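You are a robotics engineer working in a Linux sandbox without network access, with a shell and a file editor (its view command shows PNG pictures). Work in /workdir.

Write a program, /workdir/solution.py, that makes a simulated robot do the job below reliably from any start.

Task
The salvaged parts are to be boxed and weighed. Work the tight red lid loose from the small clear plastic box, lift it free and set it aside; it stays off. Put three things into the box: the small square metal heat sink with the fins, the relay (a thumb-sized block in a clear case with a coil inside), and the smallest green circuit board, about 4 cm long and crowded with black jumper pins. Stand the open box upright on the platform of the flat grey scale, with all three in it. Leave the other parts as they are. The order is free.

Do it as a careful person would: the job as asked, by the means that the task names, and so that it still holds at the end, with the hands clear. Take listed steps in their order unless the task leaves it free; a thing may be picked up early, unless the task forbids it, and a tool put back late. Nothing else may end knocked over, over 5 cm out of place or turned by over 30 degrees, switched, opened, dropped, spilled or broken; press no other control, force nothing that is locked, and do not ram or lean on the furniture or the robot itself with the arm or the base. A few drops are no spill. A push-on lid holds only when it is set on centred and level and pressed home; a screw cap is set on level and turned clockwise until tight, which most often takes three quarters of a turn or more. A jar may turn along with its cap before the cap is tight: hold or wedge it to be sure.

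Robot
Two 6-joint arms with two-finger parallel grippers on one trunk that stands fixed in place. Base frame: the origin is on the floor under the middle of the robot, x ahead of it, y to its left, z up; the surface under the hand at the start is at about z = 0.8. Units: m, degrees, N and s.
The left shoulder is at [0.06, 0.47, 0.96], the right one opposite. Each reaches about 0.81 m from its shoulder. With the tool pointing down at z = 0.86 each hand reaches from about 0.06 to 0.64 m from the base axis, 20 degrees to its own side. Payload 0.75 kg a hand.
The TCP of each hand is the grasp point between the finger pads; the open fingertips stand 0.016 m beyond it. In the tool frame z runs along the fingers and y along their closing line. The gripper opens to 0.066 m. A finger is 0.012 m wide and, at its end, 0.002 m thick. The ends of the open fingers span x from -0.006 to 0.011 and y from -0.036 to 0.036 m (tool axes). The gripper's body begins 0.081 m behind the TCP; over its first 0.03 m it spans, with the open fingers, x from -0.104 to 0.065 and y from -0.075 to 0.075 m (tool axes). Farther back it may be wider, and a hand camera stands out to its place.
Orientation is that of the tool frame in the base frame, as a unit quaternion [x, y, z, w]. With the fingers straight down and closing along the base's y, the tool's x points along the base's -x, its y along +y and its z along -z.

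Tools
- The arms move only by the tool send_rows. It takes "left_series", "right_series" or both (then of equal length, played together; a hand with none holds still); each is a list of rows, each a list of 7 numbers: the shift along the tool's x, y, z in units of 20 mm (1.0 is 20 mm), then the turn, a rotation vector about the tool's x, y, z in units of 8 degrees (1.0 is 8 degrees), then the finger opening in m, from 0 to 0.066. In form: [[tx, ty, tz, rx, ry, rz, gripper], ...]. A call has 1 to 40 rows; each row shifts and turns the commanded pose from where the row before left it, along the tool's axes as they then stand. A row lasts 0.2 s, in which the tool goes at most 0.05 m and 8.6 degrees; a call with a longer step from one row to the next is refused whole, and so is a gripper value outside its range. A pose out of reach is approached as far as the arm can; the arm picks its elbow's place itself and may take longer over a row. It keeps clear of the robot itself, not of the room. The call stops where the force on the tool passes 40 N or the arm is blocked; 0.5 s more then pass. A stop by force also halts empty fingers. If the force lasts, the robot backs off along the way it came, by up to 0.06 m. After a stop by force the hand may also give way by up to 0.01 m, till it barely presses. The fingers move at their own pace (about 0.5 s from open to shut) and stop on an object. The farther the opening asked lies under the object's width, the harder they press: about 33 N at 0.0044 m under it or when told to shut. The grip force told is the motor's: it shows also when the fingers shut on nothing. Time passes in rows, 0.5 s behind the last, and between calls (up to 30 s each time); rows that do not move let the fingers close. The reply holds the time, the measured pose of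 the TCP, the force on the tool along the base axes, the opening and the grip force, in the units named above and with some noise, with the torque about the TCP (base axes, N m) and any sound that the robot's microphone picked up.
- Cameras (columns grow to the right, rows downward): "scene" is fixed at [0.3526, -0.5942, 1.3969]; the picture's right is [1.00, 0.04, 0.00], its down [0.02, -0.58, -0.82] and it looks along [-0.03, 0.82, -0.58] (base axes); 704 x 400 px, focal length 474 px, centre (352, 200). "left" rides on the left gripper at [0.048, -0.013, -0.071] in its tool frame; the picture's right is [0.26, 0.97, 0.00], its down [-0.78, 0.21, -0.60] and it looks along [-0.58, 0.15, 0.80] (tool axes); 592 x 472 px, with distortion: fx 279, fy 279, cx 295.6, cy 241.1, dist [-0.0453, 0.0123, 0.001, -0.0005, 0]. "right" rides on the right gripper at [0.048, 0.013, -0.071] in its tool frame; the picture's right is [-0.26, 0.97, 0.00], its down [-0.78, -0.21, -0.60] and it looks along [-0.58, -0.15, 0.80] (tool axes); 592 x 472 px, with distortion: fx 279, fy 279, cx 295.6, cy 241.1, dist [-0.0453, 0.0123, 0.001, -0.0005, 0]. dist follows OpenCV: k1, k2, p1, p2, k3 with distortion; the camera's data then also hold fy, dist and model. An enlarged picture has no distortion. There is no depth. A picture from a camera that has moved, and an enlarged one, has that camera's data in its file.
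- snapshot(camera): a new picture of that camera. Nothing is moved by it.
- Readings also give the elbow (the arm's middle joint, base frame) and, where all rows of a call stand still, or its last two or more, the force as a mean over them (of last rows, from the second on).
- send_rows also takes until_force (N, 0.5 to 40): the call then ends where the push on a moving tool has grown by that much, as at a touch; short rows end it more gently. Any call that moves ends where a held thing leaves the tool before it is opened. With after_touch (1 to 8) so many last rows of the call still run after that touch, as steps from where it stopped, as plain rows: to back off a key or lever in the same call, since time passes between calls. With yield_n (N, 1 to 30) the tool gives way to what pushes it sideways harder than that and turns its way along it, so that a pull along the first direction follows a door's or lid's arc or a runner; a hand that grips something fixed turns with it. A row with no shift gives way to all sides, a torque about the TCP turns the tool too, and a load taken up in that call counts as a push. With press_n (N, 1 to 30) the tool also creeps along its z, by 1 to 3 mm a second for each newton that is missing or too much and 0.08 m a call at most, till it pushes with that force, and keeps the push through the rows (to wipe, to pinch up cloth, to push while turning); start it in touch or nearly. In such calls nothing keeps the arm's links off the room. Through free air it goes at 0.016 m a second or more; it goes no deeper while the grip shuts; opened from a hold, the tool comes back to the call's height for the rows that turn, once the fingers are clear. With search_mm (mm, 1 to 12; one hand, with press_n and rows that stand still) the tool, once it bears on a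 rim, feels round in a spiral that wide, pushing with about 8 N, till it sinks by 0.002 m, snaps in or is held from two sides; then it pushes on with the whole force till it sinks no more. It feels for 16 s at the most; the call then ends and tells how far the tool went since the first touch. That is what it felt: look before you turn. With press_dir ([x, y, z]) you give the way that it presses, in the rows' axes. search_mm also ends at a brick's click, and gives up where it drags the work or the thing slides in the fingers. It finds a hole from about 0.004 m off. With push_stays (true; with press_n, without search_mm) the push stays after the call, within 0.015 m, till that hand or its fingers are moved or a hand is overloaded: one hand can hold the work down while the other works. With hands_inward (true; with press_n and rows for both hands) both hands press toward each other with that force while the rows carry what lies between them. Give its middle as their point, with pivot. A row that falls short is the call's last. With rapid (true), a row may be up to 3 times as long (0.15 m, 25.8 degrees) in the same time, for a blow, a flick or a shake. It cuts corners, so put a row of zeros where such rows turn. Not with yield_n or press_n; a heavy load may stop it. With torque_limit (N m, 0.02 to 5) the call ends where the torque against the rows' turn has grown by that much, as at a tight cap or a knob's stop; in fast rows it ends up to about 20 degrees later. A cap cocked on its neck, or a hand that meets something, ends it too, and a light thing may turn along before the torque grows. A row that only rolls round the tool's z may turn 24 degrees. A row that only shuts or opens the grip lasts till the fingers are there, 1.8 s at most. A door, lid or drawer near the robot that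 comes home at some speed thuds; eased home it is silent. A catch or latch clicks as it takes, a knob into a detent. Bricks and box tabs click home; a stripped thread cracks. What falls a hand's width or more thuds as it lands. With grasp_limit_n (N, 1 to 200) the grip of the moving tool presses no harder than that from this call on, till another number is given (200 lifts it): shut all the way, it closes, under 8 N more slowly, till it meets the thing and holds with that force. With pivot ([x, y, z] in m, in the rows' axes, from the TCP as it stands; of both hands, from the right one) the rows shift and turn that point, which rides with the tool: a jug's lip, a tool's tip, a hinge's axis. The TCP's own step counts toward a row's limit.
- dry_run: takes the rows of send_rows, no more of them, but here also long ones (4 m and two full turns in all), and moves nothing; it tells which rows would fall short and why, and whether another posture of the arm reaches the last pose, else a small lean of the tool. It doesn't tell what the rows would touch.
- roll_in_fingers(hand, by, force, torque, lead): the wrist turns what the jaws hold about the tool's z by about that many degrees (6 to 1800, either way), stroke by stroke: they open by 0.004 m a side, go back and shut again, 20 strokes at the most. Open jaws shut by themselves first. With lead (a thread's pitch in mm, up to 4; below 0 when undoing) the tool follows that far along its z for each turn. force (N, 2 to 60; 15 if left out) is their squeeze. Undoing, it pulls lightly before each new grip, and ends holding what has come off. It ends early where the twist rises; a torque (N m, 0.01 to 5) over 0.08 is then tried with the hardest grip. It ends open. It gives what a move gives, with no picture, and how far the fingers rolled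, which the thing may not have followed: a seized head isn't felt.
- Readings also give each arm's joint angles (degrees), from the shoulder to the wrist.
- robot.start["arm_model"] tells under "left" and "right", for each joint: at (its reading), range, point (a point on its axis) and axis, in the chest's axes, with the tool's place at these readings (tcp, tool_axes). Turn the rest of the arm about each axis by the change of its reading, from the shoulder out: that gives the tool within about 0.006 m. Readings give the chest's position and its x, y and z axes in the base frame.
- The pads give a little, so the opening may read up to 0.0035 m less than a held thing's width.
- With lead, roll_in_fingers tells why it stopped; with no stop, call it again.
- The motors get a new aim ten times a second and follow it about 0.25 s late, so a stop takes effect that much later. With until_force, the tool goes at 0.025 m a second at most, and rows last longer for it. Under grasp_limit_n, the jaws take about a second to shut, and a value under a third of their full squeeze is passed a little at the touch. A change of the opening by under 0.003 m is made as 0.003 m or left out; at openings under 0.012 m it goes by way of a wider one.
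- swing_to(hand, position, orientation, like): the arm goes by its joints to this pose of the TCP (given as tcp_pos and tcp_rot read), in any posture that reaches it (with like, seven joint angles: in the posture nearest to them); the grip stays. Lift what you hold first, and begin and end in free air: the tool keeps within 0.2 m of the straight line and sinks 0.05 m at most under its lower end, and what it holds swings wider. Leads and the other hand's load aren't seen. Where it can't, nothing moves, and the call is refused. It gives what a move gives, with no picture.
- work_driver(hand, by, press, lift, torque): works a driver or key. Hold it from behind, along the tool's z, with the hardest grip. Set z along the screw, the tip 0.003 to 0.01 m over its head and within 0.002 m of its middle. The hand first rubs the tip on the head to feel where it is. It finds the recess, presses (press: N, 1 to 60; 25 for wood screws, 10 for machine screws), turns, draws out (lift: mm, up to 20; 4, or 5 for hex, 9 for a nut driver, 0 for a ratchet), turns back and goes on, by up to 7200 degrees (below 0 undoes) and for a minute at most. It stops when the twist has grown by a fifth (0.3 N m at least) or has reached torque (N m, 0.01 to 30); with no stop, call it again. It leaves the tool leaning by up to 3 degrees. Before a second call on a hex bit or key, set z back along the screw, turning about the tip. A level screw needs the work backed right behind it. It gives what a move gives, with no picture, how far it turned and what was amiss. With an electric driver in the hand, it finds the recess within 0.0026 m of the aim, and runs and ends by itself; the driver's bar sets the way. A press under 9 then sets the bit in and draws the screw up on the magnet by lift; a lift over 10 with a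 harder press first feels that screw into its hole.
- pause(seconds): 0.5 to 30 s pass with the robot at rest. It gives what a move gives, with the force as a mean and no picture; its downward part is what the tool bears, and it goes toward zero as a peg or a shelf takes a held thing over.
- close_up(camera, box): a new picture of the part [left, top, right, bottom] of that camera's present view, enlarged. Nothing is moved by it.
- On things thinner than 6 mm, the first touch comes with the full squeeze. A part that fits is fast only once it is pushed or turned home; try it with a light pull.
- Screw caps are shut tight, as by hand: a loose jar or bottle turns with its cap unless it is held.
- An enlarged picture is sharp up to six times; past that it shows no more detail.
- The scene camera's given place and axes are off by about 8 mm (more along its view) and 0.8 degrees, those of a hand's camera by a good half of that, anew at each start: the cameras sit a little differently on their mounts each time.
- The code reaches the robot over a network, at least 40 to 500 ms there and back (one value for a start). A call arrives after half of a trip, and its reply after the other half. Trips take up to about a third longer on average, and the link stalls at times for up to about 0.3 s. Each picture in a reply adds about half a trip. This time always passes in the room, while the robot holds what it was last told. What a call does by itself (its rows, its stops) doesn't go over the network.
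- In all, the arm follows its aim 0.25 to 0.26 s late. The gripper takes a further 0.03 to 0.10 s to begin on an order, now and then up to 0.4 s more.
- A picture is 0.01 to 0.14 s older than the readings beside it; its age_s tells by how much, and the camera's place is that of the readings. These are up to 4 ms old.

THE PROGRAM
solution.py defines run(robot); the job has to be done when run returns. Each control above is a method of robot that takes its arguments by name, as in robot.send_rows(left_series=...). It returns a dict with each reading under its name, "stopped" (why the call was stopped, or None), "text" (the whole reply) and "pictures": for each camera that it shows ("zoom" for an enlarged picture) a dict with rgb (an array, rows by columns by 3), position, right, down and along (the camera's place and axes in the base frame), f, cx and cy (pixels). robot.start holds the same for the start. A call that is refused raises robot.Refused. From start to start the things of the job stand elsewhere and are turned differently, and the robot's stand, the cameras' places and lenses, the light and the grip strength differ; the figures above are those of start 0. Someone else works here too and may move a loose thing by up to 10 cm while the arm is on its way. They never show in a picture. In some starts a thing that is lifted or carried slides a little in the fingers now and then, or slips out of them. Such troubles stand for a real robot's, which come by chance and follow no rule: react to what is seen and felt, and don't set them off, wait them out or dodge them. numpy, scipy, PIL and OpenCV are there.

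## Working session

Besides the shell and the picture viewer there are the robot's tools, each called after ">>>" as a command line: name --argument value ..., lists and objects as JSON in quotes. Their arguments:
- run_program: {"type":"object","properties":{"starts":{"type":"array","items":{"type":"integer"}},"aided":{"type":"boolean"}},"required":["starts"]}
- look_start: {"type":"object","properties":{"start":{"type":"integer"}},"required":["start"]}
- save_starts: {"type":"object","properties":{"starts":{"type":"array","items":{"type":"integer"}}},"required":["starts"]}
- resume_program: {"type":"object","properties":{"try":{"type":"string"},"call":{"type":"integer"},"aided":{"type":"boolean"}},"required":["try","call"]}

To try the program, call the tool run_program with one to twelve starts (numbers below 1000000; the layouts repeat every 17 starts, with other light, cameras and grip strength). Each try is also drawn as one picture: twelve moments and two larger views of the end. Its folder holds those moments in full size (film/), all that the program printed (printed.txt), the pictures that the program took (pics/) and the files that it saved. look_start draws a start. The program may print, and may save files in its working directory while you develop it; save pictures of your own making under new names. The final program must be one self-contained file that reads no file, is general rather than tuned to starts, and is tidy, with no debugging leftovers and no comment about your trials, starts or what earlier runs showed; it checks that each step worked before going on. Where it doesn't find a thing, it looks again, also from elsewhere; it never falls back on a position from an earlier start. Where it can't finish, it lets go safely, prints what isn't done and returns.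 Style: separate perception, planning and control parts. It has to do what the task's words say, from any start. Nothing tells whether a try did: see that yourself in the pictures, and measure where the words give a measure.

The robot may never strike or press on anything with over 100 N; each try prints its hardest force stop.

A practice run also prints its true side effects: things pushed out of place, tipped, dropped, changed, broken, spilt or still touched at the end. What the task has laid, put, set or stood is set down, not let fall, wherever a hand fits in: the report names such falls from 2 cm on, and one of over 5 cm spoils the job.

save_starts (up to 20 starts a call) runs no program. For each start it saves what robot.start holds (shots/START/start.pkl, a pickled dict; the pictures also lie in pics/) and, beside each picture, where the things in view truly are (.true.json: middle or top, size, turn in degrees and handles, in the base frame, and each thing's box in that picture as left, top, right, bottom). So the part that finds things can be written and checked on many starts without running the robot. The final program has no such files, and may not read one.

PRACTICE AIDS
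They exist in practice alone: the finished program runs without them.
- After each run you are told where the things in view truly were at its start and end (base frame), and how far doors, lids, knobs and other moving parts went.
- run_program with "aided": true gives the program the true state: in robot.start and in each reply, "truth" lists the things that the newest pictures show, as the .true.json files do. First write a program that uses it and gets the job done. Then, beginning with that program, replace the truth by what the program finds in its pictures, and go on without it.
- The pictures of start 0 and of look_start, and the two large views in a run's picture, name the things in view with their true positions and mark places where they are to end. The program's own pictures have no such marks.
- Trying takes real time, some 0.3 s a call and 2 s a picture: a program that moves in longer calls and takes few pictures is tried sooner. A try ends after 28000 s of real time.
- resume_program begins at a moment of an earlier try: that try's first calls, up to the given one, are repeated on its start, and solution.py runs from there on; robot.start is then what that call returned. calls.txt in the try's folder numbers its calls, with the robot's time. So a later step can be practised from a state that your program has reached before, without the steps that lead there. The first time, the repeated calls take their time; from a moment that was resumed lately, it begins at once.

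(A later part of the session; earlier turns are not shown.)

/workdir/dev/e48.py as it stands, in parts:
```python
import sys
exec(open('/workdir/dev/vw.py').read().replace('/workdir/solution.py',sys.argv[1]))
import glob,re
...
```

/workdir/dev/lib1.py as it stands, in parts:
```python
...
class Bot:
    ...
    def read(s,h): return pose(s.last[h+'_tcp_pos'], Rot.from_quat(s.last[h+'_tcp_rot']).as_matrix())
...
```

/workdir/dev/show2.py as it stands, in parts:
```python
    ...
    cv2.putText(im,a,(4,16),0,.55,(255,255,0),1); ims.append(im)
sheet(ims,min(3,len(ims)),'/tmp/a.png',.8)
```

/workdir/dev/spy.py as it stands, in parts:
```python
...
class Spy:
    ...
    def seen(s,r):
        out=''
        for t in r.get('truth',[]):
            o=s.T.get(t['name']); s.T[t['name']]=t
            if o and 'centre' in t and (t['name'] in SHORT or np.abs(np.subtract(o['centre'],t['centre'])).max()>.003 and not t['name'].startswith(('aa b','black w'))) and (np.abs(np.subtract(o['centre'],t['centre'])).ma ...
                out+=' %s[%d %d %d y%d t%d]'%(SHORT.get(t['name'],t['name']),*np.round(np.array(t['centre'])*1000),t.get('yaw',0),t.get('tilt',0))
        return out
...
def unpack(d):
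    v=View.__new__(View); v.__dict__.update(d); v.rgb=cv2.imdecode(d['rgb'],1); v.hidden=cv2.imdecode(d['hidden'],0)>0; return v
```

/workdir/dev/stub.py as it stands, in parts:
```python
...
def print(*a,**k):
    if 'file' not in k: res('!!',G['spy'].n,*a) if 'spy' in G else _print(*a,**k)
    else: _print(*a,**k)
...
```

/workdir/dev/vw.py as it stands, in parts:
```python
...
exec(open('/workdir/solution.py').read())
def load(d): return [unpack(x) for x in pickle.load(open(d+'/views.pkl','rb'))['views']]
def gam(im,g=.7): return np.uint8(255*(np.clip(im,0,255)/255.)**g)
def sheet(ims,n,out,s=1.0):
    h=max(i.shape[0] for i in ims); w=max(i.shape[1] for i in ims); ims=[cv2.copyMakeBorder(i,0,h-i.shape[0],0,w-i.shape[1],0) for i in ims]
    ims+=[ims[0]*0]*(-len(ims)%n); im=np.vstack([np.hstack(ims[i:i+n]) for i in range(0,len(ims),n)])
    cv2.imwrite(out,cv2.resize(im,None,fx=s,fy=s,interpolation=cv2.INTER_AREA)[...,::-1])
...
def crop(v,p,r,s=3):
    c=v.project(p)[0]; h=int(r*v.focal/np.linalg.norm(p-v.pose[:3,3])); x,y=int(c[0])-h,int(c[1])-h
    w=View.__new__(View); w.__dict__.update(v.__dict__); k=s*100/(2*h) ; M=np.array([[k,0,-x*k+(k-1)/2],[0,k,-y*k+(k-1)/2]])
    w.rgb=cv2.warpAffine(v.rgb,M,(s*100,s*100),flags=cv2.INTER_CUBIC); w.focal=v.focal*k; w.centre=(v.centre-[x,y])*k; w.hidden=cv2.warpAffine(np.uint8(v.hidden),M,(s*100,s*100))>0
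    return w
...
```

>>> run_program --starts '[5107,251,252,253,254,255]' --aided true

```text
start 5107: the program ran to its end; ended at 471 s after 258 calls; force stops 1, the hardest at 40 N; side effects: edge adapter was pushed out of place; picture: runs/046_start5107/film.png
truly, at the start (base frame, m): parts box middle [0.47, 0.08, 0.826], turned -90.0 degrees; heat sink middle [0.487, 0.32, 0.807], turned -131.0 degrees; jumper board middle [0.595, 0.212, 0.811], turned -119.0 degrees; clear relay middle [0.648, 0.092, 0.812], turned -83.0 degrees; parts scale pan top [0.448, -0.15, 0.818], turned -90.0 degrees; lid middle [0.47, 0.08, 0.851], turned -90.0 degrees; parts scale middle [0.43, -0.15, 0.809], turned -90.0 degrees; parts scale tare button middle [0.344, -0.205, 0.819], slid to -0.0 (shut 0.0, open 0.002); 20-pin memory chip marked 006 middle [0.604, 0.051, 0.805], turned -102.0 degrees; tin signal modulator middle [0.628, -0.043, 0.813], turned -98.0 degrees; 20-pin memory chip marked 005 middle [0.614, 0.05, 0.805], turned -112.0 degrees; red wire middle [0.631, -0.067, 0.803]; orange wire middle [0.639, -0.066, 0.805]; blue wire middle [0.64, -0.081, 0.804]; 16-pin memory chip middle [0.628, 0.046, 0.805], turned -98.0 degrees; edge connector adapter middle [0.6, 0.102, 0.804], turned -95.0 degrees
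truly, at the end (base frame, m): parts box middle [0.47, 0.08, 0.826], turned -91.0 degrees; heat sink middle [0.487, 0.32, 0.807], turned -131.0 degrees; jumper board middle [0.595, 0.212, 0.811], turned -119.0 degrees; clear relay middle [0.635, 0.082, 0.815], turned 119.0 degrees; parts scale pan top [0.448, -0.15, 0.818], turned -90.0 degrees; lid middle [0.359, 0.219, 0.818], turned -106.0 degrees; parts scale tare button middle [0.344, -0.205, 0.819], slid to -0.0 (shut 0.0, open 0.002); cell contact slider middle [0.6, -0.309, 0.839], slid to 0.0 (shut 0.0, open 0.007); cell tester load key middle [0.618, -0.359, 0.828], slid to -0.0 (shut 0.0, open 0.002); parts scale middle [0.43, -0.15, 0.809], turned -90.0 degrees; aa battery middle [0.61, -0.427, 0.807], turned 0.0 degrees; aa battery middle [0.61, -0.455, 0.807], turned 0.0 degrees; aa battery middle [0.61, -0.483, 0.807], turned 0.0 degrees; cell tester middle [0.63, -0.335, 0.821], turned -90.0 degrees; chip tester middle [0.645, 0.52, 0.828], turned -90.0 degrees; board with two cracked joints middle [0.63, -0.585, 0.805], turned -86.0 degrees
truly, parts that move: parts scale tare button slides from 0 (shut) to 2 (open) mm: -0 at the start, -0 to -0 on the way, -0 at the end; cell contact slider slides from 0 (shut) to 7 (open) mm: 0 at the start, 0 to 0 on the way, 0 at the end; chip tester power switch slides from 0 (shut) to 12 (open) mm: 0 at the start, 0 to 0 on the way, 0 at the end; chip tester test key slides from 0 (shut) to 2 (open) mm: -0 at the start, -0 to -0 on the way, -0 at the end; test socket lid turns from 0 (shut) to 105 (open) degrees: -0 at the start, -0 to -0 on the way, -0 at the end; cell tester load key slides from 0 (shut) to 2 (open) mm: -0 at the start, -0 to -0 on the way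, -0 at the end

start 251: the program ran to its end; ended at 369 s after 178 calls; force stops 17, the hardest at 40 N; side effects: none; picture: runs/046_start251/film.png
truly, at the start (base frame, m): parts box middle [0.42, 0.08, 0.826], turned -90.0 degrees; heat sink middle [0.421, 0.323, 0.807], turned 51.0 degrees; jumper board middle [0.56, 0.223, 0.811], turned 60.0 degrees; clear relay middle [0.598, 0.092, 0.812], turned -83.0 degrees; parts scale pan top [0.398, -0.15, 0.818], turned -90.0 degrees; lid middle [0.42, 0.08, 0.851], turned -90.0 degrees; parts scale middle [0.38, -0.15, 0.809], turned -90.0 degrees; parts scale tare button middle [0.294, -0.205, 0.819], slid to -0.0 (shut 0.0, open 0.002); tin signal modulator middle [0.578, -0.043, 0.813], turned -98.0 degrees; 20-pin memory chip marked 006 middle [0.554, 0.05, 0.805], turned -102.0 degrees; red wire middle [0.581, -0.067, 0.803]; orange wire middle [0.589, -0.066, 0.805]; 20-pin memory chip marked 005 middle [0.564, 0.049, 0.805], turned -112.0 degrees; blue wire middle [0.59, -0.081, 0.804]; black wire middle [0.601, -0.072, 0.807]; black wire middle [0.602, -0.084, 0.808]
truly, at the end (base frame, m): parts box middle [0.415, 0.08, 0.826], turned -89.0 degrees; heat sink middle [0.421, 0.323, 0.807], turned 51.0 degrees; jumper board middle [0.56, 0.223, 0.811], turned 60.0 degrees; clear relay middle [0.475, 0.083, 0.81], turned -100.0 degrees; parts scale pan top [0.398, -0.15, 0.818], turned -90.0 degrees; lid middle [0.299, 0.204, 0.818], turned -108.0 degrees; parts scale tare button middle [0.294, -0.205, 0.819], slid to -0.0 (shut 0.0, open 0.002); cell contact slider middle [0.55, -0.309, 0.839], slid to 0.0 (shut 0.0, open 0.007); cell tester load key middle [0.568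, -0.359, 0.828], slid to -0.0 (shut 0.0, open 0.002); aa battery middle [0.56, -0.427, 0.807], turned 0.0 degrees; aa battery middle [0.56, -0.455, 0.807], turned 0.0 degrees; chip tester test key middle [0.568, 0.562, 0.84], slid to -0.0 (shut 0.0, open 0.002); aa battery middle [0.56, -0.483, 0.807], turned 0.0 degrees; cell tester middle [0.58, -0.335, 0.821], turned -90.0 degrees; chip tester middle [0.595, 0.52, 0.828], turned -90.0 degrees; test socket lid middle [0.613, 0.556, 0.853], turned to -0.0 degrees (shut 0.0, open 105.0)
truly, parts that move: parts scale tare button slides from 0 (shut) to 2 (open) mm: -0 at the start, -0 to -0 on the way, -0 at the end; chip tester test key slides from 0 (shut) to 2 (open) mm: -0 at the start, -0 to -0 on the way, -0 at the end; test socket lid turns from 0 (shut) to 105 (open) degrees: -0 at the start, -0 to -0 on the way, -0 at the end; cell contact slider slides from 0 (shut) to 7 (open) mm: 0 at the start, 0 to 0 on the way, 0 at the end; cell tester load key slides from 0 (shut) to 2 (open) mm: -0 at the start, -0 to -0 on the way, -0 at the end; chip tester power switch slides from 0 (shut) to 12 (open) mm: 0 at the start, 0 to 0 on the way, 0 at the end

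start 252: the program ran to its end; ended at 541 s after 248 calls; force stops 0; side effects: none; picture: runs/046_start252/film.png
truly, at the start (base frame, m): parts box middle [0.42, -0.02, 0.826], turned -90.0 degrees; heat sink middle [0.382, 0.253, 0.807], turned -175.0 degrees; jumper board middle [0.537, 0.071, 0.811], turned -87.0 degrees; clear relay middle [0.598, -0.008, 0.812], turned -83.0 degrees; parts scale pan top [0.398, -0.25, 0.818], turned -90.0 degrees; lid middle [0.42, -0.02, 0.851], turned -90.0 degrees; parts scale middle [0.38, -0.25, 0.809], turned -90.0 degrees; parts scale tare button middle [0.294, -0.305, 0.819], slid to -0.0 (shut 0.0, open 0.002); 20-pin memory chip marked 006 middle [0.554, -0.05, 0.805], turned -102.0 degrees; tin signal modulator middle [0.578, -0.143, 0.813], turned -98.0 degrees; 20-pin memory chip marked 005 middle [0.564, -0.051, 0.805], turned -112.0 degrees; red wire middle [0.581, -0.167, 0.803]; edge connector adapter middle [0.55, 0.001, 0.804], turned -95.0 degrees; 16-pin memory chip middle [0.578, -0.054, 0.805], turned -98.0 degrees; orange wire middle [0.589, -0.166, 0.805]; blue wire middle [0.59, -0.181, 0.804]
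truly, at the end (base frame, m): parts box middle [0.419, -0.015, 0.826], turned -89.0 degrees; heat sink middle [0.382, 0.253, 0.807], turned -175.0 degrees; jumper board middle [0.537, 0.075, 0.811], turned -92.0 degrees; clear relay middle [0.527, -0.07, 0.815], turned 15.0 degrees; parts scale pan top [0.398, -0.25, 0.818], turned -90.0 degrees; parts scale tare button middle [0.294, -0.305, 0.819], slid to -0.0 (shut 0.0, open 0.002); parts scale middle [0.38, -0.25, 0.809], turned -90.0 degrees; cell contact slider middle [0.55, -0.409, 0.839], slid to 0.0 (shut 0.0, open 0.007); cell tester load key middle [0.568, -0.459, 0.828], slid to -0.0 (shut 0.0, open 0.002); cell tester middle [0.58, -0.435, 0.821], turned -90.0 degrees; aa battery middle [0.56, -0.527, 0.807], turned 0.0 degrees; aa battery middle [0.56, -0.555, 0.807], turned 0.0 degrees; aa battery middle [0.56, -0.583, 0.807], turned 0.0 degrees; lid middle [0.312, 0.113, 0.818], turned -149.0 degrees; glue flake middle [0.521, -0.167, 0.802], turned -70.0 degrees; blue wire middle [0.59, -0.181, 0.804]
truly, parts that move: parts scale tare button slides from 0 (shut) to 2 (open) mm: -0 at the start, -0 to -0 on the way, -0 at the end; cell contact slider slides from 0 (shut) to 7 (open) mm: 0 at the start, 0 to 0 on the way, 0 at the end; cell tester load key slides from 0 (shut) to 2 (open) mm: -0 at the start, -0 to -0 on the way, -0 at the end; chip tester power switch slides from 0 (shut) to 12 (open) mm: 0 at the start, 0 to 0 on the way, 0 at the end; test socket lid turns from 0 (shut) to 105 (open) degrees: -0 at the start, -0 to -0 on the way, -0 at the end; chip tester test key slides from 0 (shut) to 2 (open) mm: -0 at the start, -0 to -0 on the way, -0 at the end

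start 253: the program ran to its end; ended at 458 s after 210 calls; force stops 0; side effects: edge adapter was pushed out of place; picture: runs/046_start253/film.png
truly, at the start (base frame, m): parts box middle [0.47, 0.08, 0.826], turned -90.0 degrees; heat sink middle [0.457, 0.337, 0.807], turned -13.0 degrees; jumper board middle [0.616, 0.184, 0.811], turned 102.0 degrees; clear relay middle [0.648, 0.092, 0.812], turned -83.0 degrees; parts scale pan top [0.448, -0.15, 0.818], turned -90.0 degrees; parts scale tare button middle [0.344, -0.205, 0.819], slid to -0.0 (shut 0.0, open 0.002); parts scale middle [0.43, -0.15, 0.809], turned -90.0 degrees; lid middle [0.47, 0.08, 0.851], turned -90.0 degrees; tin signal modulator middle [0.628, -0.043, 0.813], turned -98.0 degrees; 20-pin memory chip marked 006 middle [0.604, 0.05, 0.805], turned -102.0 degrees; red wire middle [0.631, -0.067, 0.803]; 20-pin memory chip marked 005 middle [0.614, 0.049, 0.805], turned -112.0 degrees; orange wire middle [0.639, -0.066, 0.805]; blue wire middle [0.64, -0.081, 0.804]; edge connector adapter middle [0.6, 0.101, 0.804], turned -95.0 degrees; 16-pin memory chip middle [0.628, 0.046, 0.805], turned -98.0 degrees
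truly, at the end (base frame, m): parts box middle [0.47, 0.085, 0.826], turned -91.0 degrees; heat sink middle [0.457, 0.337, 0.807], turned -13.0 degrees; jumper board middle [0.616, 0.184, 0.811], turned 102.0 degrees; clear relay middle [0.513, 0.126, 0.813], turned 145.0 degrees; parts scale pan top [0.448, -0.15, 0.818], turned -90.0 degrees; lid middle [0.366, 0.235, 0.818], turned -77.0 degrees; parts scale tare button middle [0.344, -0.205, 0.819], slid to -0.0 (shut 0.0, open 0.002); cell contact slider middle [0.6, -0.309, 0.839], slid to 0.0 (shut 0.0, open 0.007); cell tester load key middle [0.618, -0.359, 0.828], slid to -0.0 (shut 0.0, open 0.002); aa battery middle [0.61, -0.427, 0.807], turned 0.0 degrees; aa battery middle [0.61, -0.455, 0.807], turned 0.0 degrees; aa battery middle [0.61, -0.483, 0.807], turned 0.0 degrees; parts scale middle [0.43, -0.15, 0.809], turned -90.0 degrees; cell tester middle [0.63, -0.335, 0.821], turned -90.0 degrees; chip tester middle [0.645, 0.52, 0.828], turned -90.0 degrees; test socket lid middle [0.663, 0.556, 0.853], turned to -0.0 degrees (shut 0.0, open 105.0)
truly, parts that move: parts scale tare button slides from 0 (shut) to 2 (open) mm: -0 at the start, -0 to -0 on the way, -0 at the end; test socket lid turns from 0 (shut) to 105 (open) degrees: -0 at the start, -0 to -0 on the way, -0 at the end; cell contact slider slides from 0 (shut) to 7 (open) mm: 0 at the start, 0 to 0 on the way, 0 at the end; chip tester power switch slides from 0 (shut) to 12 (open) mm: 0 at the start, 0 to 0 on the way, 0 at the end; chip tester test key slides from 0 (shut) to 2 (open) mm: -0 at the start, -0 to -0 on the way, -0 at the end; cell tester load key slides from 0 (shut) to 2 (open) mm: -0 at the start, -0 to -0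 on the way, -0 at the end

start 254: the program ran to its end; ended at 300 s after 139 calls; force stops 0; side effects: none; picture: runs/046_start254/film.png
truly, at the start (base frame, m): parts box middle [0.42, 0.08, 0.826], turned -90.0 degrees; heat sink middle [0.406, 0.277, 0.807], turned -99.0 degrees; jumper board middle [0.555, 0.197, 0.811], turned 22.0 degrees; clear relay middle [0.598, 0.092, 0.812], turned -83.0 degrees; parts scale pan top [0.398, -0.15, 0.818], turned -90.0 degrees; lid middle [0.42, 0.08, 0.851], turned -90.0 degrees; parts scale middle [0.38, -0.15, 0.809], turned -90.0 degrees; parts scale tare button middle [0.294, -0.205, 0.819], slid to -0.0 (shut 0.0, open 0.002); 20-pin memory chip marked 006 middle [0.554, 0.05, 0.805], turned -102.0 degrees; tin signal modulator middle [0.578, -0.043, 0.813], turned -98.0 degrees; 20-pin memory chip marked 005 middle [0.564, 0.049, 0.805], turned -112.0 degrees; red wire middle [0.581, -0.067, 0.803]; edge connector adapter middle [0.55, 0.101, 0.804], turned -95.0 degrees; 16-pin memory chip middle [0.578, 0.046, 0.805], turned -98.0 degrees; orange wire middle [0.589, -0.066, 0.805]; blue wire middle [0.59, -0.081, 0.804]
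truly, at the end (base frame, m): parts box middle [0.42, 0.085, 0.826], turned -90.0 degrees; heat sink middle [0.406, 0.277, 0.807], turned -99.0 degrees; jumper board middle [0.555, 0.197, 0.811], turned 22.0 degrees; clear relay middle [0.469, 0.093, 0.821], turned -6.0 degrees; parts scale pan top [0.398, -0.15, 0.818], turned -90.0 degrees; lid middle [0.3, 0.229, 0.818], turned -90.0 degrees; parts scale tare button middle [0.294, -0.205, 0.819], slid to -0.0 (shut 0.0, open 0.002); cell contact slider middle [0.55, -0.309, 0.839], slid to 0.0 (shut 0.0, open 0.007); cell tester load key middle [0.568, -0.359, 0.828], slid to -0.0 (shut 0.0, open 0.002); aa battery middle [0.56, -0.427, 0.807], turned 0.0 degrees; aa battery middle [0.56, -0.455, 0.807], turned 0.0 degrees; aa battery middle [0.56, -0.483, 0.807], turned 0.0 degrees; cell tester middle [0.58, -0.335, 0.821], turned -90.0 degrees; chip tester middle [0.595, 0.52, 0.828], turned -90.0 degrees; parts scale middle [0.38, -0.15, 0.809], turned -90.0 degrees; board with two cracked joints middle [0.58, -0.585, 0.805], turned -86.0 degrees
truly, parts that move: parts scale tare button slides from 0 (shut) to 2 (open) mm: -0 at the start, -0 to -0 on the way, -0 at the end; cell contact slider slides from 0 (shut) to 7 (open) mm: 0 at the start, 0 to 0 on the way, 0 at the end; cell tester load key slides from 0 (shut) to 2 (open) mm: -0 at the start, -0 to -0 on the way, -0 at the end; chip tester power switch slides from 0 (shut) to 12 (open) mm: 0 at the start, 0 to 0 on the way, 0 at the end; chip tester test key slides from 0 (shut) to 2 (open) mm: -0 at the start, -0 to -0 on the way, -0 at the end; test socket lid turns from 0 (shut) to 105 (open) degrees: -0 at the start, -0 to -0 on the way, -0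 at the end

start 255: the program ran to its end; ended at 585 s after 281 calls; force stops 2, the hardest at 40 N; side effects: none; picture: runs/046_start255/film.png
truly, at the start (base frame, m): parts box middle [0.42, 0.13, 0.826], turned -90.0 degrees; heat sink middle [0.467, 0.363, 0.807], turned 131.0 degrees; jumper board middle [0.552, 0.258, 0.811], turned 176.0 degrees; clear relay middle [0.598, 0.142, 0.812], turned -83.0 degrees; parts scale pan top [0.398, -0.1, 0.818], turned -90.0 degrees; parts scale tare button middle [0.294, -0.155, 0.819], slid to -0.0 (shut 0.0, open 0.002); parts scale middle [0.38, -0.1, 0.809], turned -90.0 degrees; lid middle [0.42, 0.13, 0.851], turned -90.0 degrees; tin signal modulator middle [0.578, 0.007, 0.813], turned -98.0 degrees; red wire middle [0.581, -0.017, 0.803]; 20-pin memory chip marked 006 middle [0.554, 0.1, 0.805], turned -102.0 degrees; orange wire middle [0.589, -0.016, 0.805]; blue wire middle [0.59, -0.031, 0.804]; 20-pin memory chip marked 005 middle [0.564, 0.099, 0.805], turned -112.0 degrees; black wire middle [0.601, -0.022, 0.807]; black wire middle [0.602, -0.034, 0.808]
truly, at the end (base frame, m): parts box middle [0.419, 0.127, 0.826], turned -92.0 degrees; heat sink middle [0.467, 0.363, 0.807], turned 131.0 degrees; jumper board middle [0.552, 0.258, 0.811], turned 176.0 degrees; clear relay middle [0.56, 0.055, 0.816], turned -61.0 degrees; parts scale pan top [0.398, -0.1, 0.818], turned -90.0 degrees; lid middle [0.315, 0.257, 0.818], turned -121.0 degrees; aa battery middle [0.56, -0.433, 0.807], turned 0.0 degrees; aa battery middle [0.56, -0.405, 0.807], turned 0.0 degrees; aa battery middle [0.56, -0.377, 0.807], turned 0.0 degrees; cell contact slider middle [0.55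, -0.259, 0.839], slid to 0.0 (shut 0.0, open 0.007); parts scale tare button middle [0.294, -0.155, 0.819], slid to -0.0 (shut 0.0, open 0.002); cell tester middle [0.58, -0.285, 0.821], turned -90.0 degrees; board with two cracked joints middle [0.58, -0.535, 0.805], turned -86.0 degrees; chip tester middle [0.595, 0.57, 0.828], turned -90.0 degrees; solder reel middle [0.545, -0.635, 0.812], turned -82.0 degrees; parts scale middle [0.38, -0.1, 0.809], turned -90.0 degrees
truly, parts that move: parts scale tare button slides from 0 (shut) to 2 (open) mm: -0 at the start, -0 to -0 on the way, -0 at the end; cell contact slider slides from 0 (shut) to 7 (open) mm: 0 at the start, 0 to 0 on the way, 0 at the end; chip tester power switch slides from 0 (shut) to 12 (open) mm: 0 at the start, 0 to 0 on the way, 0 at the end; test socket lid turns from 0 (shut) to 105 (open) degrees: -0 at the start, -0 to -0 on the way, -0 at the end; cell tester load key slides from 0 (shut) to 2 (open) mm: -0 at the start, -0 to -0 on the way, -0 at the end
```

```bash
cd /workdir && for d in runs/046*; do echo $d; grep "DROP\|FAIL" $d/res.txt | sed -E "s/'name': 'clear relay', //; s/'size': \[[^]]*\], //; s/[{}']//g"; done; cat > dev/e50.py <<'EOF'
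exec(open('/workdir/dev/vw.py').read())
import glob
ims=[];keep=[]
for r in sorted(glob.glob('runs/046*')):
    D=pickle.load(open(r+'/views.pkl','rb'))['views']; seen=set()
    for i,d in enumerate(D):
        if not d['stage'].startswith('drop'): continue
        d['run']=r[-3:]; d['i']=i; keep.append(d)
        if d['stage'] in seen: continue
        seen.add(d['stage']); v=unpack(d); t=v.T['clear relay']; c=np.array(t['centre'])+v.off
        im=gam(crop(v,c,.036,2).rgb,.85); cv2.putText(im,'%s:%s t%d'%(r[-3:],d['stage'][4:],t.get('tilt',0)),(2,14),0,.5,(255,0,255),1); ims.append(im)
pickle.dump(keep,open('/workdir/dev/drops.pkl','wb')); sheet(ims,8,'/tmp/a.png'); print(len(keep))
EOF
python3 dev/e50.py
```

```text
runs/046_start251
DROP 0 centre: [0.602, 0.075, 0.812], yaw: -172.0, tilt: 0, foot_top_z: [0.802, 0.823] 1.36
FAIL the left arm is blocked
DROP 1 centre: [0.599, 0.074, 0.812], yaw: -170.0, tilt: 0, foot_top_z: [0.802, 0.823] 1.27
DROP 2 centre: [0.513, 0.107, 0.812], yaw: -81.0, tilt: 175, foot_top_z: [0.799, 0.824] 0.97
DROP 3 centre: [0.57, 0.078, 0.815], yaw: -62.0, tilt: 166, foot_top_z: [0.802, 0.828] 1.18
runs/046_start252
DROP 0 centre: [0.534, -0.076, 0.815], yaw: -27.0, tilt: 90, foot_top_z: [0.802, 0.828] 1.11
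DROP 1 centre: [0.537, -0.033, 0.814], yaw: -114.0, tilt: 6, foot_top_z: [0.802, 0.826] 0.90
DROP 2 centre: [0.494, -0.035, 0.82], yaw: -86.0, tilt: 90, foot_top_z: [0.8, 0.84] 0.95
DROP 3 centre: [0.52, 0.028, 0.812], yaw: -29.0, tilt: 0, foot_top_z: [0.802, 0.823] 1.26
FAIL the right arm cannot reach [ 0.566 -0.029  0.9  ]
DROP 4 centre: [0.519, 0.027, 0.812], yaw: -28.0, tilt: 0, foot_top_z: [0.802, 0.823] 1.17
DROP 5 centre: [0.523, -0.031, 0.812], yaw: -55.0, tilt: 0, foot_top_z: [0.802, 0.823] 1.24
FAIL the right arm cannot reach [ 0.542 -0.003  0.9  ]
DROP 6 centre: [0.527, -0.029, 0.812], yaw: -55.0, tilt: 0, foot_top_z: [0.802, 0.823] 1.24
FAIL the right arm cannot reach [ 0.563 -0.007  0.9  ]
DROP 7 centre: [0.529, -0.03, 0.812], yaw: -56.0, tilt: 0, foot_top_z: [0.802, 0.823] 1.22
DROP 8 centre: [0.527, -0.07, 0.815], yaw: 15.0, tilt: 90, foot_top_z: [0.802, 0.828] 1.26
runs/046_start253
DROP 0 centre: [0.664, 0.06, 0.812], yaw: -95.0, tilt: 2, foot_top_z: [0.802, 0.823] 1.13
DROP 1 centre: [0.568, 0.101, 0.812], yaw: 145.0, tilt: 0, foot_top_z: [0.802, 0.823] 0.90
DROP 2 centre: [0.635, 0.051, 0.816], yaw: 25.0, tilt: 17, foot_top_z: [0.802, 0.83] 0.65
FAIL the left arm cannot reach [0.61  0.087 0.9  ]
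DROP 3 centre: [0.636, 0.051, 0.816], yaw: 29.0, tilt: 17, foot_top_z: [0.802, 0.829] 0.52
DROP 4 centre: [0.543, 0.156, 0.81], yaw: -131.0, tilt: 0, foot_top_z: [0.8, 0.821] 1.24
DROP 5 centre: [0.591, 0.059, 0.812], yaw: -3.0, tilt: 0, foot_top_z: [0.802, 0.823] 1.29
DROP 6 centre: [0.569, 0.126, 0.815], yaw: -10.0, tilt: 90, foot_top_z: [0.802, 0.828] 1.30
runs/046_start254
DROP 0 centre: [0.537, 0.07, 0.814], yaw: -90.0, tilt: 171, foot_top_z: [0.802, 0.827] 0.73
DROP 1 centre: [0.54, 0.141, 0.812], yaw: -76.0, tilt: 0, foot_top_z: [0.802, 0.823] 1.22
DROP 2 centre: [0.552, 0.053, 0.812], yaw: -148.0, tilt: 180, foot_top_z: [0.802, 0.823] 1.18
runs/046_start255
DROP 0 centre: [0.533, 0.093, 0.815], yaw: 171.0, tilt: 90, foot_top_z: [0.802, 0.828] 1.13
DROP 1 centre: [0.544, 0.086, 0.815], yaw: 130.0, tilt: 90, foot_top_z: [0.802, 0.828] 1.02
DROP 2 centre: [0.56, 0.049, 0.816], yaw: -38.0, tilt: 90, foot_top_z: [0.802, 0.829] 1.01
FAIL the right arm cannot reach [0.568 0.127 0.9  ]
DROP 3 centre: [0.559, 0.052, 0.816], yaw: -55.0, tilt: 90, foot_top_z: [0.802, 0.829] 1.08
FAIL the right arm cannot reach [0.573 0.128 0.9  ]
DROP 4 centre: [0.559, 0.051, 0.816], yaw: -52.0, tilt: 90, foot_top_z: [0.802, 0.829] 0.99
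FAIL the right arm cannot reach [0.514 0.137 0.9  ]
DROP 5 centre: [0.559, 0.052, 0.816], yaw: -59.0, tilt: 90, foot_top_z: [0.802, 0.829] 1.08
FAIL the right arm cannot reach [0.549 0.13  0.9  ]
DROP 6 centre: [0.558, 0.052, 0.816], yaw: -58.0, tilt: 90, foot_top_z: [0.802, 0.829] 1.07
FAIL the right arm cannot reach [0.567 0.14  0.9  ]
DROP 7 centre: [0.56, 0.055, 0.816], yaw: -62.0, tilt: 90, foot_top_z: [0.802, 0.829] 1.23
FAIL the right arm cannot reach [0.539 0.149 0.9  ]
DROP 8 centre: [0.56, 0.055, 0.816], yaw: -61.0, tilt: 90, foot_top_z: [0.802, 0.829] 1.21
runs/046_start5107
DROP 0 centre: [0.579, 0.094, 0.812], yaw: -93.0, tilt: 0, foot_top_z: [0.802, 0.823] 1.41
FAIL the left arm cannot reach [0.622 0.077 0.9  ]
DROP 1 centre: [0.58, 0.095, 0.812], yaw: -93.0, tilt: 0, foot_top_z: [0.802, 0.823] 1.43
DROP 2 centre: [0.57, 0.09, 0.815], yaw: 13.0, tilt: 90, foot_top_z: [0.802, 0.828] 1.31
FAIL the left arm cannot reach [0.633 0.085 0.9  ]
DROP 3 centre: [0.566, 0.087, 0.815], yaw: 0.0, tilt: 95, foot_top_z: [0.8, 0.829] 0.89
FAIL the left arm cannot reach [0.637 0.09  0.9  ]
DROP 4 centre: [0.563, 0.086, 0.814], yaw: 0.0, tilt: 94, foot_top_z: [0.8, 0.829] 1.00
FAIL the left arm cannot reach [0.634 0.075 0.9  ]
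DROP 5 centre: [0.566, 0.087, 0.815], yaw: 0.0, tilt: 95, foot_top_z: [0.8, 0.829] 0.89
DROP 6 centre: [0.637, 0.085, 0.816], yaw: 32.0, tilt: 97, foot_top_z: [0.802, 0.83] 0.80
FAIL the left arm cannot reach [0.638 0.076 0.9  ]
DROP 7 centre: [0.637, 0.084, 0.816], yaw: 33.0, tilt: 97, foot_top_z: [0.802, 0.83] 0.60
FAIL the left arm cannot reach [0.636 0.081 0.9  ]
DROP 8 centre: [0.635, 0.082, 0.815], yaw: 119.0, tilt: 90, foot_top_z: [0.802, 0.828] 0.91
123
```

View /tmp/a.png

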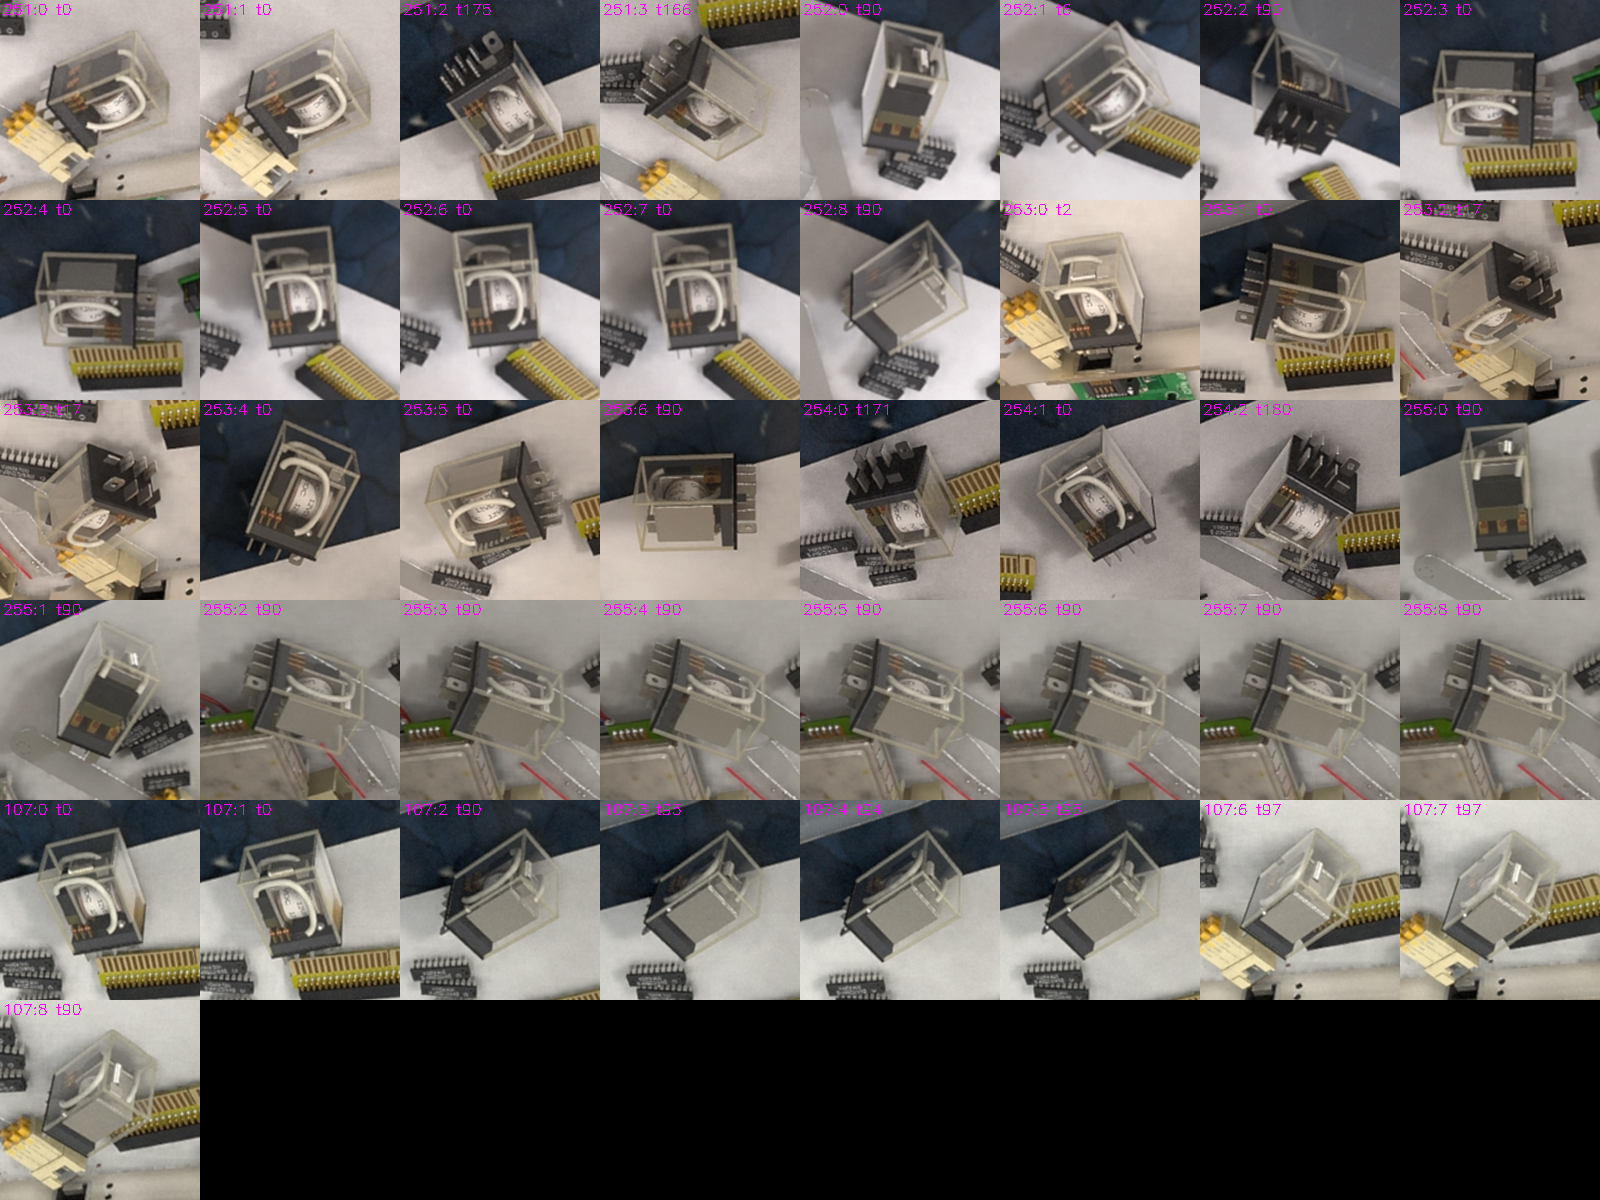

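```bash
cd /workdir && ls dev | head -100 && wc -l dev/src/*.py && cat dev/mk.sh && md5sum dev/final_v1.py solution.py
```

```text
a.png
arms.py
b.png
ba.py
ba2.py
ba3.py
drops.pkl
drops.py
e1.py
e10.py
e11.py
e12.py
e13.py
e14.py
e15.py
e16.py
e17.py
e18.py
e19.py
e2.py
e20.py
e21.py
e22.py
e23.py
e24.py
e25.py
e26.py
e27.py
e28.py
e29.py
e3.py
e4.py
e43.py
e43b.py
e44.py
e45.py
e46.py
e47.py
e48.py
e5.py
e50.py
e6.py
e7.py
e7b.py
e8.py
e9.py
ev.py
fake.py
fb.py
fb2.py
final_v1.py
fit2.py
fitfinger.py
fitshape.py
fric.py
fric2.py
harness.py
inject.py
lg.sh
lib0.py
lib1.py
m1.png
m2.png
mk.sh
mkinj.sh
mont.py
neg.py
nom.py
ov.py
plot.py
rig.py
shape.pkl
show.py
show2.py
show_truth.py
spy.py
src
stub.py
sub.py
sum.py
t1.py
t2.py
t3.py
t4.py
t5.py
t6.py
t_cal.py
t_kin.py
vw.py
  157 dev/src/a_geometry.py
  250 dev/src/b_camera.py
  383 dev/src/c_things.py
  245 dev/src/d_planning.py
  197 dev/src/e_control.py
  363 dev/src/f_job.py
 1595 total
#!/bin/bash
cd /workdir; cat dev/src/*.py "$@" > solution.py; python3 -c "import ast;ast.parse(open('solution.py').read())"
89ee546ef998aca8d75a752a3798a64f  dev/final_v1.py
14e83435d6e57e98c8ad673745cfad54  solution.py
```

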